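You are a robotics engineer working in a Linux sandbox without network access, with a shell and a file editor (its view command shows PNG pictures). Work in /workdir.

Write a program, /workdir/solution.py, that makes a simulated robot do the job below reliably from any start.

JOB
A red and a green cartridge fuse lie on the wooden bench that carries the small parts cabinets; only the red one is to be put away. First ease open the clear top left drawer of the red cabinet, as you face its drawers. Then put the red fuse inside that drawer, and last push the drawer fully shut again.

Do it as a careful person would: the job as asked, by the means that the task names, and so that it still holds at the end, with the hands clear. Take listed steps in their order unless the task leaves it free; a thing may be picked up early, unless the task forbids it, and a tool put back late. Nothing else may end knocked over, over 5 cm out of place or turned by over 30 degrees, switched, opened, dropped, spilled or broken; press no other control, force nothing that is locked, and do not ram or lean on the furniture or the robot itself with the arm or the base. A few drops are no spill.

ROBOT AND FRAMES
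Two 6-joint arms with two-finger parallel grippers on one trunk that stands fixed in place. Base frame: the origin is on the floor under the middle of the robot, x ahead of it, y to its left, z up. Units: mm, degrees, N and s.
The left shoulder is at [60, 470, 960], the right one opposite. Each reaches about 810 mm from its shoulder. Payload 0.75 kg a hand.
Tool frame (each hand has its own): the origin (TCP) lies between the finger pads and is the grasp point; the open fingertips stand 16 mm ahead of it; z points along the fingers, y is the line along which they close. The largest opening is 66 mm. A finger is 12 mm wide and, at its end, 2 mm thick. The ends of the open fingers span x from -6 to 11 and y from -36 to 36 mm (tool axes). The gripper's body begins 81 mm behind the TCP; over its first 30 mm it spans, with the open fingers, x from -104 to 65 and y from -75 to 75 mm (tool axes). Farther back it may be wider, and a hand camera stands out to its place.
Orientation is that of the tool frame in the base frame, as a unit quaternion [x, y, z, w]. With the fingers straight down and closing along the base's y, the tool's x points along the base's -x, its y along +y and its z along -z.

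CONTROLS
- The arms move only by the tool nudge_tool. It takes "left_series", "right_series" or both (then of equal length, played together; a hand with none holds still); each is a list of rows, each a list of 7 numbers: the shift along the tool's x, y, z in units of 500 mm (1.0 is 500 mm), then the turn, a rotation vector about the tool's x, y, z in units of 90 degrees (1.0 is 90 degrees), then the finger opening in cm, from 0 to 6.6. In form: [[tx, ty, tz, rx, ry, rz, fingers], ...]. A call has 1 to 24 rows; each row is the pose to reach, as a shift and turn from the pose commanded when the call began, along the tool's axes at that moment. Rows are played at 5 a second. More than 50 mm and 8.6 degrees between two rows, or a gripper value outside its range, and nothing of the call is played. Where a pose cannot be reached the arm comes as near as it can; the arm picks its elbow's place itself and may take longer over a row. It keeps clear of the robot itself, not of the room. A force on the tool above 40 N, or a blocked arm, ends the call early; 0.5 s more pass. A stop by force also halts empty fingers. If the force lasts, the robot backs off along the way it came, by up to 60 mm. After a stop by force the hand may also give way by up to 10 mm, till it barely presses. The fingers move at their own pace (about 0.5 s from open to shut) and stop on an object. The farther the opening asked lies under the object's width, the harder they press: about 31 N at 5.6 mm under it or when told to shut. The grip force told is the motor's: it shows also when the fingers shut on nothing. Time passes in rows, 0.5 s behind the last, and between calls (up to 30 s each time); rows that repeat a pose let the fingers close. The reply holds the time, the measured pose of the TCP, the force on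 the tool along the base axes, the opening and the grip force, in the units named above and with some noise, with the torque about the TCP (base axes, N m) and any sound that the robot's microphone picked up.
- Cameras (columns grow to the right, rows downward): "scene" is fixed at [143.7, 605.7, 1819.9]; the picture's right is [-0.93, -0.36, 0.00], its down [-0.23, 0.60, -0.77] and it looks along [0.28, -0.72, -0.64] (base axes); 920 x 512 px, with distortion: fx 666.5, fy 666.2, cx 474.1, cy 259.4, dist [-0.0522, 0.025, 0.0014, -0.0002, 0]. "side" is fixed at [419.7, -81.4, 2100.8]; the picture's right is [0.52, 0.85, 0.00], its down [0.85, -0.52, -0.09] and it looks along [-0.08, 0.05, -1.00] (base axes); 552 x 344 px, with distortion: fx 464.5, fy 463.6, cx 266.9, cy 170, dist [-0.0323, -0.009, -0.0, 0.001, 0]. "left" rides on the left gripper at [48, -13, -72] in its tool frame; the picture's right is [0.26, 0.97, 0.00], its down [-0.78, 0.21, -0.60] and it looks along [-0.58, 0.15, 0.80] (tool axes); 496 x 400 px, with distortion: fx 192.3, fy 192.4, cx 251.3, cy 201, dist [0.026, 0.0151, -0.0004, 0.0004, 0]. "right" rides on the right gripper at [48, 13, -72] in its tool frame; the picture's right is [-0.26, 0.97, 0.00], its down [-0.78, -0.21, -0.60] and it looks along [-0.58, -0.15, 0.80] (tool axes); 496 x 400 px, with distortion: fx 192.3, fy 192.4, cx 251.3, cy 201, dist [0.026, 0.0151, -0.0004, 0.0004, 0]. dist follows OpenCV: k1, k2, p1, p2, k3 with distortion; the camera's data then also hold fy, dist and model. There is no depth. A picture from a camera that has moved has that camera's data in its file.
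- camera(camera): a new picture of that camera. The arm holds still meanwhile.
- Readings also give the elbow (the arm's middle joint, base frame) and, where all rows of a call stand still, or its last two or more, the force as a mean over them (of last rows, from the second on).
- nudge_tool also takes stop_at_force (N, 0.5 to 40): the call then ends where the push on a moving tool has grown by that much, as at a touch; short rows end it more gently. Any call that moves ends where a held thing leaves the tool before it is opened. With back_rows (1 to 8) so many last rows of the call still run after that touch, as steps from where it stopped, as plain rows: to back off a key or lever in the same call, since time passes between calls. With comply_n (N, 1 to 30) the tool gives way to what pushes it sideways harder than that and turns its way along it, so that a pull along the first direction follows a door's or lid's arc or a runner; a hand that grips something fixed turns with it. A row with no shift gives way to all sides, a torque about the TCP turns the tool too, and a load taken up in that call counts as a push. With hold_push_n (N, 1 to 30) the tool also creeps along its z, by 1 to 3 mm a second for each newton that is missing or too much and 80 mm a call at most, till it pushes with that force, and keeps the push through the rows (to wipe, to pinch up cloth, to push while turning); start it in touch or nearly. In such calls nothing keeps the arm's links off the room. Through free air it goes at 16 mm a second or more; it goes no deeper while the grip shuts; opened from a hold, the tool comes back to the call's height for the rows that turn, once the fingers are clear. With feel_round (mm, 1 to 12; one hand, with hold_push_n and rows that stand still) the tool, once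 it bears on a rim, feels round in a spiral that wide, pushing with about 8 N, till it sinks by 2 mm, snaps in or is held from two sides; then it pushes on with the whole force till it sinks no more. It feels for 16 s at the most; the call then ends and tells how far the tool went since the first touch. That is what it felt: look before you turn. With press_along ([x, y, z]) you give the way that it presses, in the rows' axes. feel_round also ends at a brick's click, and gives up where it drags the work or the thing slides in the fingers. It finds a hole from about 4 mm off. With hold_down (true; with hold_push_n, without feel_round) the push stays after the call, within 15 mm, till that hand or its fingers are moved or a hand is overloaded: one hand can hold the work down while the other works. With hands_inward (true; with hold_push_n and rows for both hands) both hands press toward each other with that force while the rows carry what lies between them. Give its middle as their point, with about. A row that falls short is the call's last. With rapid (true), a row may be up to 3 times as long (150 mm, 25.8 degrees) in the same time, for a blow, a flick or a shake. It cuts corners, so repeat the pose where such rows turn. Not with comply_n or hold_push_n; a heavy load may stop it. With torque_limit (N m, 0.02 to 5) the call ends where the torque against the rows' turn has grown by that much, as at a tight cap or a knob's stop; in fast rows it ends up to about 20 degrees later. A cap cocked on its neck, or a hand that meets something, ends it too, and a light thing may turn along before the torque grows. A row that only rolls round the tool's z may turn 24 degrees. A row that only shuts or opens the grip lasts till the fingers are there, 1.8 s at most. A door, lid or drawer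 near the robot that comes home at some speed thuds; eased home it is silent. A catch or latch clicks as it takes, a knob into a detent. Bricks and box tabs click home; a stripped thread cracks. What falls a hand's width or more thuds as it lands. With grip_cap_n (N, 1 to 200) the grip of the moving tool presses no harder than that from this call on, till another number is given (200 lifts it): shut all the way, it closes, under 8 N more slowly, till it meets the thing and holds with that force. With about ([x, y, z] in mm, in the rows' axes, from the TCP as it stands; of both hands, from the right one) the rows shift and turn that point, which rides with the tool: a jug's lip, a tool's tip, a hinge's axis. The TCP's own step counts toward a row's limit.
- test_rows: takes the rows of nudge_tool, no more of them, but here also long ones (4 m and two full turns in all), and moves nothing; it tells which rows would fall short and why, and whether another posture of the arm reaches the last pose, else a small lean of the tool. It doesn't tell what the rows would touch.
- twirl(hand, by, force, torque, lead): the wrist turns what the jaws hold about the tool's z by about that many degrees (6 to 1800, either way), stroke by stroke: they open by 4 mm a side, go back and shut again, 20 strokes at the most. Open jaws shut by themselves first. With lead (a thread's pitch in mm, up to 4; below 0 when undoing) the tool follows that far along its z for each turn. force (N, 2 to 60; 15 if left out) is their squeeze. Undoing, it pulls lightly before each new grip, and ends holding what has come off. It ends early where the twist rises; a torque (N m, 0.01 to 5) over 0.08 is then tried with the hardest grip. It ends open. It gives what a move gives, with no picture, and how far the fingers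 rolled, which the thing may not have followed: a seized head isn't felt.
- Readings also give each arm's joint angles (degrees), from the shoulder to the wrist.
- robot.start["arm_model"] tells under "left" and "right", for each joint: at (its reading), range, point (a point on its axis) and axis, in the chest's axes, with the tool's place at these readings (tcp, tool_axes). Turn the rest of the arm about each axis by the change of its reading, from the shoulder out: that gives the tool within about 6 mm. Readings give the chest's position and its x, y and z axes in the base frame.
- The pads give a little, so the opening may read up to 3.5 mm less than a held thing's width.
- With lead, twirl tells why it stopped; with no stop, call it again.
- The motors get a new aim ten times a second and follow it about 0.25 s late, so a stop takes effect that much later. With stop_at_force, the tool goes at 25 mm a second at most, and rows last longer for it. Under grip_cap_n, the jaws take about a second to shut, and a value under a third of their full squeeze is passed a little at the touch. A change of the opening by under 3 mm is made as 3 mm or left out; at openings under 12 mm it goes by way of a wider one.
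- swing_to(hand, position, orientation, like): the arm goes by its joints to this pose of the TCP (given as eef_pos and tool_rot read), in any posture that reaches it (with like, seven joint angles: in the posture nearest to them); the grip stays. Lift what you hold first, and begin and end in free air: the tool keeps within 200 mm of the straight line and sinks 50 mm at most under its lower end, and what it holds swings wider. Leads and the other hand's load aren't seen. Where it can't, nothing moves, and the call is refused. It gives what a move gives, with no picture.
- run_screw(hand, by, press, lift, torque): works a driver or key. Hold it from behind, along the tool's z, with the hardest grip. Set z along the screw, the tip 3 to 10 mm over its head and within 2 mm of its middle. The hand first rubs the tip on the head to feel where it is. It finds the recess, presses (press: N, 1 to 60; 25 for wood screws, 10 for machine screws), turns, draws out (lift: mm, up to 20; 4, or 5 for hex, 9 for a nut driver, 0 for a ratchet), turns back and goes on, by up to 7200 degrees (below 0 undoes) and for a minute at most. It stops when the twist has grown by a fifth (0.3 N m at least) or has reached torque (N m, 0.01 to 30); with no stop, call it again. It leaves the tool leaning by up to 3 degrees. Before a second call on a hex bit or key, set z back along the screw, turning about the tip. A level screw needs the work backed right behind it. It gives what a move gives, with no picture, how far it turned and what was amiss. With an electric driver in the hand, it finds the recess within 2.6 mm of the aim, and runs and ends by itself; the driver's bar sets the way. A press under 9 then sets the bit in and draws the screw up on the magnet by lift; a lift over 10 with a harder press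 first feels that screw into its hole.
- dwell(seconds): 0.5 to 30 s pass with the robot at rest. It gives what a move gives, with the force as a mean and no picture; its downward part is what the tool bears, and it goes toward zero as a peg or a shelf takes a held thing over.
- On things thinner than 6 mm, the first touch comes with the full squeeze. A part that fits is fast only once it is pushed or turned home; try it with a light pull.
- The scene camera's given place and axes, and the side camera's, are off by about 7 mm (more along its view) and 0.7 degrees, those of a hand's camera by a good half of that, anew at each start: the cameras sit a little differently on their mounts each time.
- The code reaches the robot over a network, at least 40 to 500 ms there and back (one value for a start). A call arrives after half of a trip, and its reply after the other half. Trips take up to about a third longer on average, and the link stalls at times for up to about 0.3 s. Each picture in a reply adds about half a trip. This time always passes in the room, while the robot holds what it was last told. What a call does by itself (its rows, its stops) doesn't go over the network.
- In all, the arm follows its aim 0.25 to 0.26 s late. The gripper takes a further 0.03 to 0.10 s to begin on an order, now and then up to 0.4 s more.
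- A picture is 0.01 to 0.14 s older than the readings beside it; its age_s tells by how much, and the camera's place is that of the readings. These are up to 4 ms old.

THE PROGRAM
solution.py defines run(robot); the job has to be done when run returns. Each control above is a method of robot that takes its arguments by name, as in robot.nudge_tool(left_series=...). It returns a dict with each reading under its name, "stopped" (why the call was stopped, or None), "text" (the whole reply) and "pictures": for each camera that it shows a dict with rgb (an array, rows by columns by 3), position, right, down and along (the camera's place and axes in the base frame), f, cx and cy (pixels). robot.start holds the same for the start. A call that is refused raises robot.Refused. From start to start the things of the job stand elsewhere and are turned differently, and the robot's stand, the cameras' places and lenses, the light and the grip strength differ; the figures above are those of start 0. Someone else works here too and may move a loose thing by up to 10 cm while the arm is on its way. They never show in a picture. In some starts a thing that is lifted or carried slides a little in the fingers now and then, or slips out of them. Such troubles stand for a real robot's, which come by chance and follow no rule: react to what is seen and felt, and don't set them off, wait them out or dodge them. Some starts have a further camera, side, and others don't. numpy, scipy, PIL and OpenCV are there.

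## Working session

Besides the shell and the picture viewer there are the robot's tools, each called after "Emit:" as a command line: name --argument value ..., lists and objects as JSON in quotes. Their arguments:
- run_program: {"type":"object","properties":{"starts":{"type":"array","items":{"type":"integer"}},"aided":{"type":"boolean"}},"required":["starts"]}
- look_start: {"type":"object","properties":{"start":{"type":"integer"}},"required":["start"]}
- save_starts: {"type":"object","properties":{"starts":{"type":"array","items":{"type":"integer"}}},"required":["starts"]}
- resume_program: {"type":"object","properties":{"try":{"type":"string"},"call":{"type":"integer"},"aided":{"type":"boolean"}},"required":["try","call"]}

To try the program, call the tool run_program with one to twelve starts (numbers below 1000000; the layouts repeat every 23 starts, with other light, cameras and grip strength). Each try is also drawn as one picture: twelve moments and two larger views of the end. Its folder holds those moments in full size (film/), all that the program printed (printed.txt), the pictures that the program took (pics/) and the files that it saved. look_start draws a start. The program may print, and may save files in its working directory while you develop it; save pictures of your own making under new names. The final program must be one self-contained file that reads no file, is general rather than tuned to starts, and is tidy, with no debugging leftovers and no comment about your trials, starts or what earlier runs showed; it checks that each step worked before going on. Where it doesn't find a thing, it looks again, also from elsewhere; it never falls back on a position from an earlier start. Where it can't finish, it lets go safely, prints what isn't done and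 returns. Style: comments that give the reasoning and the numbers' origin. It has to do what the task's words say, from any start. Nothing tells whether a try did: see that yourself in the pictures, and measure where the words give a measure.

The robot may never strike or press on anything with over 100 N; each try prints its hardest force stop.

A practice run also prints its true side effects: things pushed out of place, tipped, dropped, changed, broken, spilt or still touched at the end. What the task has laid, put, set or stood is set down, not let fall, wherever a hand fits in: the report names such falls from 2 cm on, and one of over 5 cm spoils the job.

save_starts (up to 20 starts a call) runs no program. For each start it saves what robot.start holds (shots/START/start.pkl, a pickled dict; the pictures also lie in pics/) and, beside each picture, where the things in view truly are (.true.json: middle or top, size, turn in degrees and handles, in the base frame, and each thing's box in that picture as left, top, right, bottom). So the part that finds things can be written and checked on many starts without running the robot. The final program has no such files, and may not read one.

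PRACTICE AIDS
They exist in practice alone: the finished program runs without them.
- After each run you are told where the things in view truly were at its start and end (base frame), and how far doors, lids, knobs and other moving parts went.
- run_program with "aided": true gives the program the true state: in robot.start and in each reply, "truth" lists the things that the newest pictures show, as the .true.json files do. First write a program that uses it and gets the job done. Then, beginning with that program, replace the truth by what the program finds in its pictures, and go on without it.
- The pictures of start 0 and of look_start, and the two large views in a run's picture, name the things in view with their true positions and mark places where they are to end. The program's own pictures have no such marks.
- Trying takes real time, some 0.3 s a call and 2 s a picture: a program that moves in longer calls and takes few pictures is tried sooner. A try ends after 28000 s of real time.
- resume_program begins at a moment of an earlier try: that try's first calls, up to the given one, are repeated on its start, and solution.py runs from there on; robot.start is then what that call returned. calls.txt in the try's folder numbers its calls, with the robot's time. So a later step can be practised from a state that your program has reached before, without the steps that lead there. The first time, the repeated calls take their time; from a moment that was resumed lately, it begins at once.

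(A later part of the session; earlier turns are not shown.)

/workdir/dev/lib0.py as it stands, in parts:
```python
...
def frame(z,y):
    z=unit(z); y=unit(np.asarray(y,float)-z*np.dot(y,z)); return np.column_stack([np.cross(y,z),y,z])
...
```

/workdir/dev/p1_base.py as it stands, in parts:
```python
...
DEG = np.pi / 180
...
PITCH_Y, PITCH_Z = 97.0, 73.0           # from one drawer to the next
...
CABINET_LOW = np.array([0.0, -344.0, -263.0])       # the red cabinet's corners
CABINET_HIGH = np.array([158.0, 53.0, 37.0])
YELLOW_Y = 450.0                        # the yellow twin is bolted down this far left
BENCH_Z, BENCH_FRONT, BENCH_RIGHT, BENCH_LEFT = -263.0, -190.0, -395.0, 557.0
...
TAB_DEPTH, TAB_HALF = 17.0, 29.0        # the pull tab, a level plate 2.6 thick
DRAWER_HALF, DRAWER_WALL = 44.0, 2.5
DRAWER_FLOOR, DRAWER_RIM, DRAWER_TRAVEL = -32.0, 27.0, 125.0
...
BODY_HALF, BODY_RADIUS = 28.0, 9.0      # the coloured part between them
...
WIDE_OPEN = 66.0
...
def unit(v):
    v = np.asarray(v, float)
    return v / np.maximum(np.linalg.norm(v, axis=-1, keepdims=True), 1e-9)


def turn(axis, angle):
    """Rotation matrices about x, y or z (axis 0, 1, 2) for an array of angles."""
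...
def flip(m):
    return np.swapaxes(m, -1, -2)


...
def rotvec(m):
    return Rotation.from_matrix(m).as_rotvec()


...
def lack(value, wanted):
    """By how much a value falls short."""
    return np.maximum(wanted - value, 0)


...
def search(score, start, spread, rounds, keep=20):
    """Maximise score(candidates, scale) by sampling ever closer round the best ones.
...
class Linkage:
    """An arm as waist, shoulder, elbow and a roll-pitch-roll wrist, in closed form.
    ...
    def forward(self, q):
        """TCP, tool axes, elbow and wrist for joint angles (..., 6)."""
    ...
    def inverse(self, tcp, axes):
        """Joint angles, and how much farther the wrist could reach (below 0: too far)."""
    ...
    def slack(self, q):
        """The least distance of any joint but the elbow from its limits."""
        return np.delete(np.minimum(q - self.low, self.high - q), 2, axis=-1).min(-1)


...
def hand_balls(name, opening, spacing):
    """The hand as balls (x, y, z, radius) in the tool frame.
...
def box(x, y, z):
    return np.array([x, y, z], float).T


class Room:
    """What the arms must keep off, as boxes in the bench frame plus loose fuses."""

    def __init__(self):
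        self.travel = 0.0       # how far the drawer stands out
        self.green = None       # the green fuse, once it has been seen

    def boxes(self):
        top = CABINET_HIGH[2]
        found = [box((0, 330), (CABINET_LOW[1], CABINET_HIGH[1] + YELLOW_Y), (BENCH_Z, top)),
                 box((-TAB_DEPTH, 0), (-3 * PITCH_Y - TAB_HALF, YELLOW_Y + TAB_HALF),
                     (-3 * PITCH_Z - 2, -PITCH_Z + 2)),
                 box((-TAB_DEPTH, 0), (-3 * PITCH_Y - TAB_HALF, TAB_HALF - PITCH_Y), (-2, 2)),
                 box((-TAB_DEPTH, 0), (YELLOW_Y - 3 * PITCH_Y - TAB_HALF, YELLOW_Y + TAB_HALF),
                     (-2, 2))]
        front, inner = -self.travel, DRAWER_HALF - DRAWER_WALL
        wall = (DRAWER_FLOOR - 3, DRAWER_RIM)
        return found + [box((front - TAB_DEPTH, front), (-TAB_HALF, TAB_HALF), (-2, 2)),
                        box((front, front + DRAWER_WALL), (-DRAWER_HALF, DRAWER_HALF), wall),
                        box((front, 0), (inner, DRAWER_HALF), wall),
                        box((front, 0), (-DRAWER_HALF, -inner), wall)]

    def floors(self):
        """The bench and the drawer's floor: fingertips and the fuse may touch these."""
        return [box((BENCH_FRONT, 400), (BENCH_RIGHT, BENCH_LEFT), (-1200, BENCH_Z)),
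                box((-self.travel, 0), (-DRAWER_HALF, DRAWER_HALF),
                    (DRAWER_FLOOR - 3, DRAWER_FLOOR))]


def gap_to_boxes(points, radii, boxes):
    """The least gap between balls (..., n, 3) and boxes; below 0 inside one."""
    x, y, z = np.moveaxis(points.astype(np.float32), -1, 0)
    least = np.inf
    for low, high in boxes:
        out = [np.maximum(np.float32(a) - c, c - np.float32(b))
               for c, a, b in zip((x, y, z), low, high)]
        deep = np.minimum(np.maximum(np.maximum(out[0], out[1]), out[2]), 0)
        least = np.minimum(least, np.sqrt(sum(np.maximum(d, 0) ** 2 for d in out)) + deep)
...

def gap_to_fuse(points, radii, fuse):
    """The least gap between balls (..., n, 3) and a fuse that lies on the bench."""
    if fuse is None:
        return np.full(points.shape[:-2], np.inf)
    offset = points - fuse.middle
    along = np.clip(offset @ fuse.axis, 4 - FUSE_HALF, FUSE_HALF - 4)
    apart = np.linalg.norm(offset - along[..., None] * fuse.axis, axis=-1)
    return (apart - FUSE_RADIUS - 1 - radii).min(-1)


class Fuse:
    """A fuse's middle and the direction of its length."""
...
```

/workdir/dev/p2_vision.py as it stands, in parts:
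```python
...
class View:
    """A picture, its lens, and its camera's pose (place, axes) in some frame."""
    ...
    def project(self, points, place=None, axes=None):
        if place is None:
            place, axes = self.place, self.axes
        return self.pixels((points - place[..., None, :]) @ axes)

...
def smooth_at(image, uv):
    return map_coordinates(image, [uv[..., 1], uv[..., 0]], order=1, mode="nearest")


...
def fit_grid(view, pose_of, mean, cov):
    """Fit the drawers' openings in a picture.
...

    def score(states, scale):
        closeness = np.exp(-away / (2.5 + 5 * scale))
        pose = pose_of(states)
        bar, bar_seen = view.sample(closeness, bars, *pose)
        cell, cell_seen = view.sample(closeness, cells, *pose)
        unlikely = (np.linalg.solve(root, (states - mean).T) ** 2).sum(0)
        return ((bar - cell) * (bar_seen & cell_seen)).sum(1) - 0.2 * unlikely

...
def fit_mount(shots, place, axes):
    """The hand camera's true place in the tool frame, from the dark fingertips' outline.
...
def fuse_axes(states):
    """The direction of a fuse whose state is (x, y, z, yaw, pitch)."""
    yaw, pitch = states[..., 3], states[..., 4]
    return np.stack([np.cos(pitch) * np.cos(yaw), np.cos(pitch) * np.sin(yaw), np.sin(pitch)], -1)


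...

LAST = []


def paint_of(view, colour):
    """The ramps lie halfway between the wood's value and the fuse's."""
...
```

View /workdir/v/a.png

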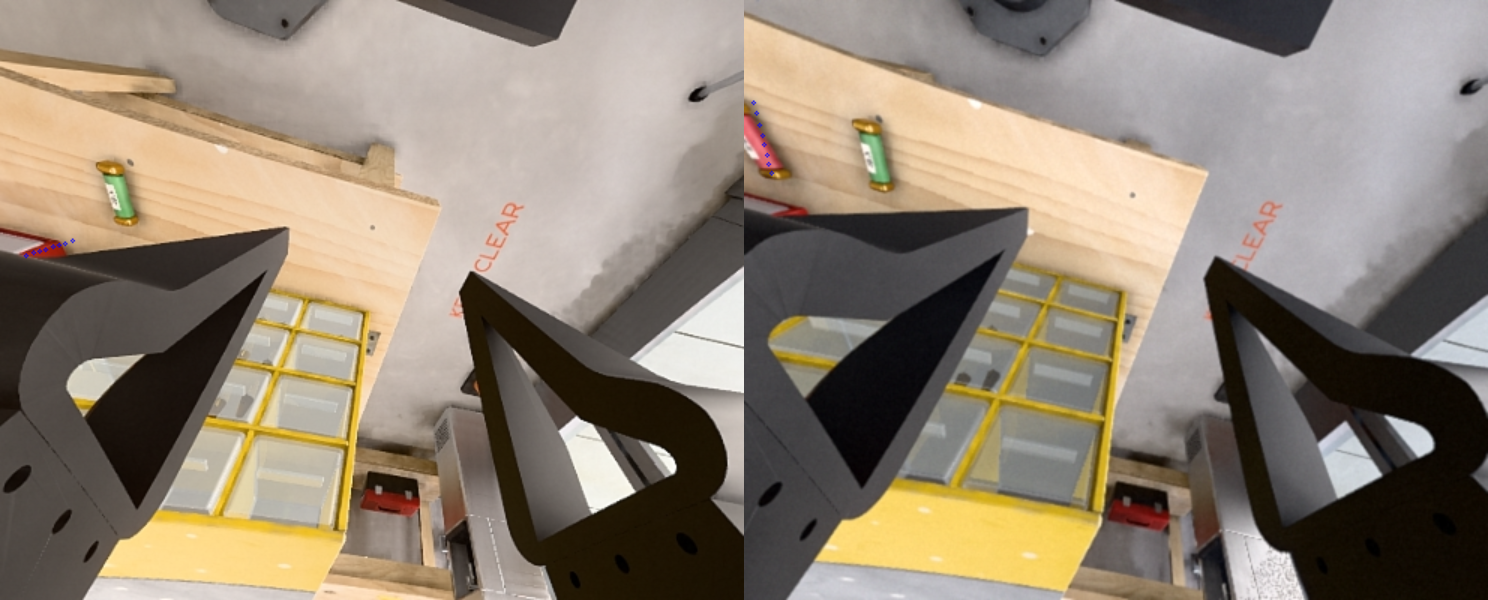

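```bash
cd /workdir/dev; python - <<'E'
s=open('p2_vision.py').read()
a=s.index("    def score(states, scale):\n        middle, axis"); b=s.index("LAST = []")
s=s[:a]+'''    def evidence(states, scale):
        middle, axis = states[:, None, :3], fuse_axes(states)[:, None]
        side = unit(np.cross(axis, middle - place))
        toward = np.cross(axis, side)
        # The outline is probed just inside and just outside: 1.2 px, or more at first.
        pixel = np.linalg.norm(states[0, :3] - place) / view.focus[0]
        margin = min(1.2 * pixel + 3 * scale, 4.5)

        def mean_on(image, spots):
            s, t = np.array(spots, float).T[..., None]
            rise = np.sqrt(np.maximum(BODY_RADIUS ** 2 - t * t, 0))
            uv, seen = view.project(middle + s * axis + t * side + rise * toward, place, axes)
            return (smooth_at(image, uv) * seen).mean(1)

        inside, outside = (mean_on(paint, [(s, e * (BODY_RADIUS + m)) for s in along for e in ends]
                                   + [(e * (BODY_HALF + m), t) for t in across for e in ends])
                           for m in (-margin, margin))
        caps = mean_on(brass, [(e * (BODY_HALF + 5), t) for t in across for e in ends])
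        return inside - outside, caps

    def score(states, scale):
        body, caps = evidence(states, scale)
        return body + 0.2 * caps - 0.02 * (((states - seeds.mean(0)) / sigma) ** 2).sum(1)

    spread = np.minimum(sigma, [7, 7, 7, 12 * DEG, 12 * DEG])
    state = search(score, seeds, spread,
                   ((0, 1.0), (1200, 1.0), (800, 0.4), (600, 0.15), (400, 0.06)))[0]
    fuse = Fuse(state[:3], fuse_axes(state))
    body, caps = evidence(state[None], 0.5)
    whole = view.project(fuse.balls()[:, :3], place, axes)[1].all()
    LAST.append((round(body[0], 2), round(caps[0], 2)))  #DEBUG
    return fuse if whole and body[0] > 0.55 and caps[0] > 0.35 else None


'''+s[b:].replace("LAST = []\n\n\n","")
open('p2_vision.py','w').write(s)

s=open('p1_base.py').read()
a=s.index("class Room:"); b=s.index("def gap_to_fuse")
s=s[:a]+'''class Room:
    """What the arms must keep off, as boxes in the bench frame, and the green fuse."""

    def __init__(self):
        self.travel = 0.0       # how far the drawer stands out
        self.green = None       # the green fuse, once it has been seen

    def walls(self, hollow):
        """The cabinets, their tabs, and the drawer: as its walls or as a solid block."""
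        right, left = -3 * PITCH_Y - TAB_HALF, YELLOW_Y + TAB_HALF
        front, inner = -self.travel, DRAWER_HALF - DRAWER_WALL
        tall, tabs = (DRAWER_FLOOR - 3, DRAWER_RIM), (-TAB_DEPTH, 0)
        found = [box((0, 330), (CABINET_LOW[1], CABINET_HIGH[1] + YELLOW_Y),
                     (BENCH_Z, CABINET_HIGH[2])),
                 box(tabs, (right, left), (-3 * PITCH_Z - 2, 2)) if not hollow else
                 box(tabs, (right, -DRAWER_HALF), (-2, 2)),
                 box((front - TAB_DEPTH, front), (-TAB_HALF, TAB_HALF), (-2, 2))]
        if not hollow:
            return found + [box((front, 0), (-DRAWER_HALF, DRAWER_HALF), tall)]
        return found + [box((front, front + DRAWER_WALL), (-DRAWER_HALF, DRAWER_HALF), tall),
                        box((front, 0), (inner, DRAWER_HALF), tall),
                        box((front, 0), (-DRAWER_HALF, -inner), tall)]


# The bench's level is kept everywhere: the arms' stand is nearly as high.
BENCH = box((-2000, 2000), (-2000, 2000), (-2000, BENCH_Z))


def gap_to_box(points, radii, block):
    """The least gap between balls (..., n, 3) and a box; below 0 inside it."""
    out = [np.maximum(np.float32(a) - points[..., k], points[..., k] - np.float32(b))
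           for k, (a, b) in enumerate(block.T)]
    deep = np.minimum(np.maximum(np.maximum(out[0], out[1]), out[2]), 0)
    return (np.sqrt(sum(np.maximum(d, 0) ** 2 for d in out)) + deep - radii).min(-1)


'''+s[b:]
s=s.replace("return np.full(points.shape[:-2], np.inf)","return np.full(points.shape[:-2], 1000.0)")
open('p1_base.py','w').write(s)
E
cat > p3_arm.py <<'E'
# ---------------------------------------------------------------- an arm

def pose_at(stance):
    """TCP and tool axes of stances (x, y, z, yaw, lean, roll).

    With the angles at zero the fingers point down and the hand's camera is ahead of
    them, along x. Lean lifts the fingers toward the heading, yaw; roll is about it.
    """
    stance = np.asarray(stance, float)
    yaw, lean, roll = np.moveaxis(stance[..., 3:], -1, 0)
    return stance[..., :3], turn(2, yaw) @ turn(0, roll) @ turn(1, -lean) @ np.diag([1, -1, -1])


def shifted(stance, by):
    by = np.asarray(by, float)
    return stance + np.concatenate([by, 0 * by], -1)


class Arm:
    """One arm: what it reads, where its hand truly is, and how it is moved."""

    # Where a joint comes to rest, as reading minus command, after turning forward
    # (first row) and back. Gravity and friction cause this; measured in 5 mm steps.
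    LAG = np.array([[-0.17, 0.05, -0.2, -0.2, -0.25, -0.2], [0.17, 2.3, 1.1, 0.2, 0.25, 0.2]]) * DEG
    # A joint that is to turn less than this is left alone: about 0.5 mm at the TCP.
    STILL = np.array([0.05, 0.05, 0.07, 0.15, 0.15, 0.3]) * DEG
    # The readings' errors: the task gives 2 to 6 degrees at the hand.
    OFFSET_SIGMA = np.array([0.8, 0.8, 1.0, 2.0, 2.0, 2.0]) * DEG

    def __init__(self, robot, name, room):
        self.robot, self.name, self.room = robot, name, room
        self.link = Linkage(robot.start, name)
        self.note(robot.start)
        self.home, self.command = self.reading.copy(), self.reading.copy()
        self.lag, self.opening, self.held = self.LAG.copy(), WIDE_OPEN, None
        # The state: true joint angles minus readings, and the shoulder's place.
        self.state, self.cov, self.located = np.r_[np.zeros(6), self.link.shoulder], None, False
        view = View(robot.start["pictures"][name])
        tcp, axes = self.link.forward(self.reading)[:2]
        self.given_lens = (view.place - self.link.shoulder - tcp) @ axes
        self.lens, self.lens_axes = self.given_lens, axes.T @ view.axes
        self.finger_shots = [(view, self.width)]

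    def note(self, reply):
        tcp = np.array(reply[self.name + "_eef_pos"]) - self.link.shoulder
        axes = Rotation.from_quat(reply[self.name + "_tool_rot"]).as_matrix()
        self.reading = self.link.inverse(tcp, axes)[0]
        self.width = reply[self.name + "_gripper_width"]

    # ------------------------------------------------------------ where it is

    def set_bench(self, origin, yaw, sigma):
        """Begin to work in the bench frame, whose place is known to sigma mm."""
        self.state = np.r_[-yaw, np.zeros(5), (self.link.shoulder - origin) @ turn(2, yaw)]
        self.cov = np.diag(np.r_[self.OFFSET_SIGMA, sigma, sigma, 8]) ** 2
        self.cov[0, 0] += (sigma / 500) ** 2
        self.fitted_at = self.reading

    def pose(self, states=None):
        """The true TCP and tool axes in the bench frame."""
        states = self.state if states is None else states
        tcp, axes = self.link.forward(self.reading + states[..., :6])[:2]
        return tcp + states[..., 6:], axes

    def lens_pose(self, states):
        tcp, axes = self.pose(states)
        return tcp + axes @ self.lens, axes @ self.lens_axes

    def picture(self):
        """A new picture; the reading is renewed from it, since the joints creep."""
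        view = View(self.robot.camera(camera=self.name)["pictures"][self.name])
        axes = view.axes @ self.lens_axes.T
        tcp = view.place - axes @ self.given_lens - self.link.shoulder
        self.reading = self.link.inverse(tcp, axes)[0]
        return view

    def learn_mount(self, view):
        """Find the camera's true place from this picture and the start's."""
        self.lens = fit_mount(self.finger_shots + [(view, self.width)],
                              self.given_lens, self.lens_axes)

    def locate(self, view):
        """Correct the state on the grid of drawers and give the view its true pose."""
        # The errors change with posture: by up to their own size over a quarter turn.
        share = min(np.abs(self.reading - self.fitted_at).max() / (90 * DEG) + 0.05, 1)
        cov = self.cov + np.diag(np.r_[share * self.OFFSET_SIGMA, 0.5, 0.5, 0.5]) ** 2
        fit = fit_grid(view, self.lens_pose, self.state, cov)
        before = self.pose()  #DEBUG
        self.located = fit is not None
        if self.located:
            self.state, self.cov, self.fitted_at = fit[0], fit[1], self.reading
        view.place, view.axes = self.lens_pose(self.state)
        debug_look(self, view, before, fit)  #DEBUG
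        return view

    def look(self):
        return self.locate(self.picture())

    # ------------------------------------------------------------ what it can do

    def joints(self, stances):
        """True joint angles for stances, and their strain: 0 where all is in easy reach."""
        tcp, axes = pose_at(stances)
        q, spare = self.link.inverse(tcp - self.state[6:], axes)
        return q, lack(spare, 7) + self.cramp(q)

    def cramp(self, q):
        """By how many degrees a joint is nearer than 8 to its limit."""
        return lack(self.link.slack(q - self.state[:6]) / DEG, 8)

    def shape(self, opening, spacing):
        balls = hand_balls(self.name, opening, spacing)
        return balls if self.held is None else np.r_[balls, self.held.balls()]

    def gaps(self, q, balls, hollow=False, landing=False):
        """The gaps (..., k) from the fingers and from the rest of the arm to each obstacle.

        When landing, the fingers and what they hold may touch the bench.
        """
        tcp, axes, elbow, wrist = self.link.forward(q)
        forearm = wrist[..., None, :] + np.linspace(0.1, 1, 6)[:, None] * (elbow - wrist)[..., None, :]
        points = np.concatenate([tcp[..., None, :] + balls[:, :3] @ flip(axes), forearm], -2)
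        points = (points + self.state[6:]).astype(np.float32)
        radii = np.r_[balls[:, 3], np.full(6, 38)].astype(np.float32)
        front = np.r_[balls[:, 2] > -70, np.zeros(6, bool)]
        found = []
        for group, lands in ((front, landing), (~front, False)):
            part = points[..., group, :], radii[group]
            blocks = self.room.walls(hollow) + ([] if lands else [BENCH])
            found += [gap_to_box(*part, block) for block in blocks]
            found.append(gap_to_fuse(*part, self.room.green))
        return np.stack(found, -1)

    # ------------------------------------------------------------ moving

    def send(self, commands):
        """Play joint commands as rows of nudge_tool; False where the call was stopped."""
        for part in np.array_split(commands, 1 + (len(commands) - 1) // 20):
            start, start_axes = self.link.forward(self.command)[:2]
            tcp, axes = self.link.forward(part)[:2]
            rows = np.c_[(tcp - start) @ start_axes / 500, rotvec(start_axes.T @ axes) / (90 * DEG),
                         np.full(len(part), self.opening / 10)]
            reply = self.robot.nudge_tool(**{self.name + "_series": rows.tolist()})
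            self.note(reply)
            self.command = part[-1]
            if reply["stopped"]:
                print("  STOPPED", reply["stopped"])  #DEBUG
                self.command = self.reading - self.lag.mean(0)
                return False
        return True

    def rows_between(self, a, b, pace):
        """Joint rows from a to b with steps of pace mm and pace / 5 degrees at most."""
        tcp, axes = self.link.forward(np.linspace(a, b, 9))[:2]
        shift = np.linalg.norm(np.diff(tcp, axis=0), axis=1).max()
        spin = np.linalg.norm(rotvec(flip(axes[:-1]) @ axes[1:]), axis=1).max() / DEG
        return list(np.linspace(a, b, 2 + int(8 * max(shift, 5 * spin) / pace))[1:])

    def move(self, path, pace=25.0, touch=False):
        """Go through true joint angles, at pace mm a row; False where that was stopped.

        Each joint's command leads by its lag, which turns over with its direction. In
        free air the command ends in the middle of the friction band, where the joint
        doesn't creep, and the lag is learnt anew from where the joint came to rest.
        """
        commands, last = [self.command], self.reading
        for goal in np.atleast_2d(path) - self.state[:6]:
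            goal[2] = max(goal[2], 8 * DEG)     # never quite stretched
            way = np.sign(goal - last) * (np.abs(goal - last) > self.STILL)
            lag = self.lag.mean(0) + way * (self.lag[0] - self.lag[1]) / 2
            commands += self.rows_between(commands[-1], last - lag, 30)
            commands += self.rows_between(last - lag, goal - lag, pace)
            if np.abs(commands[-1] - (last - lag)).max() < 0:
                pass
            last = goal
        return commands
E
echo
```

```text
(no output)
```

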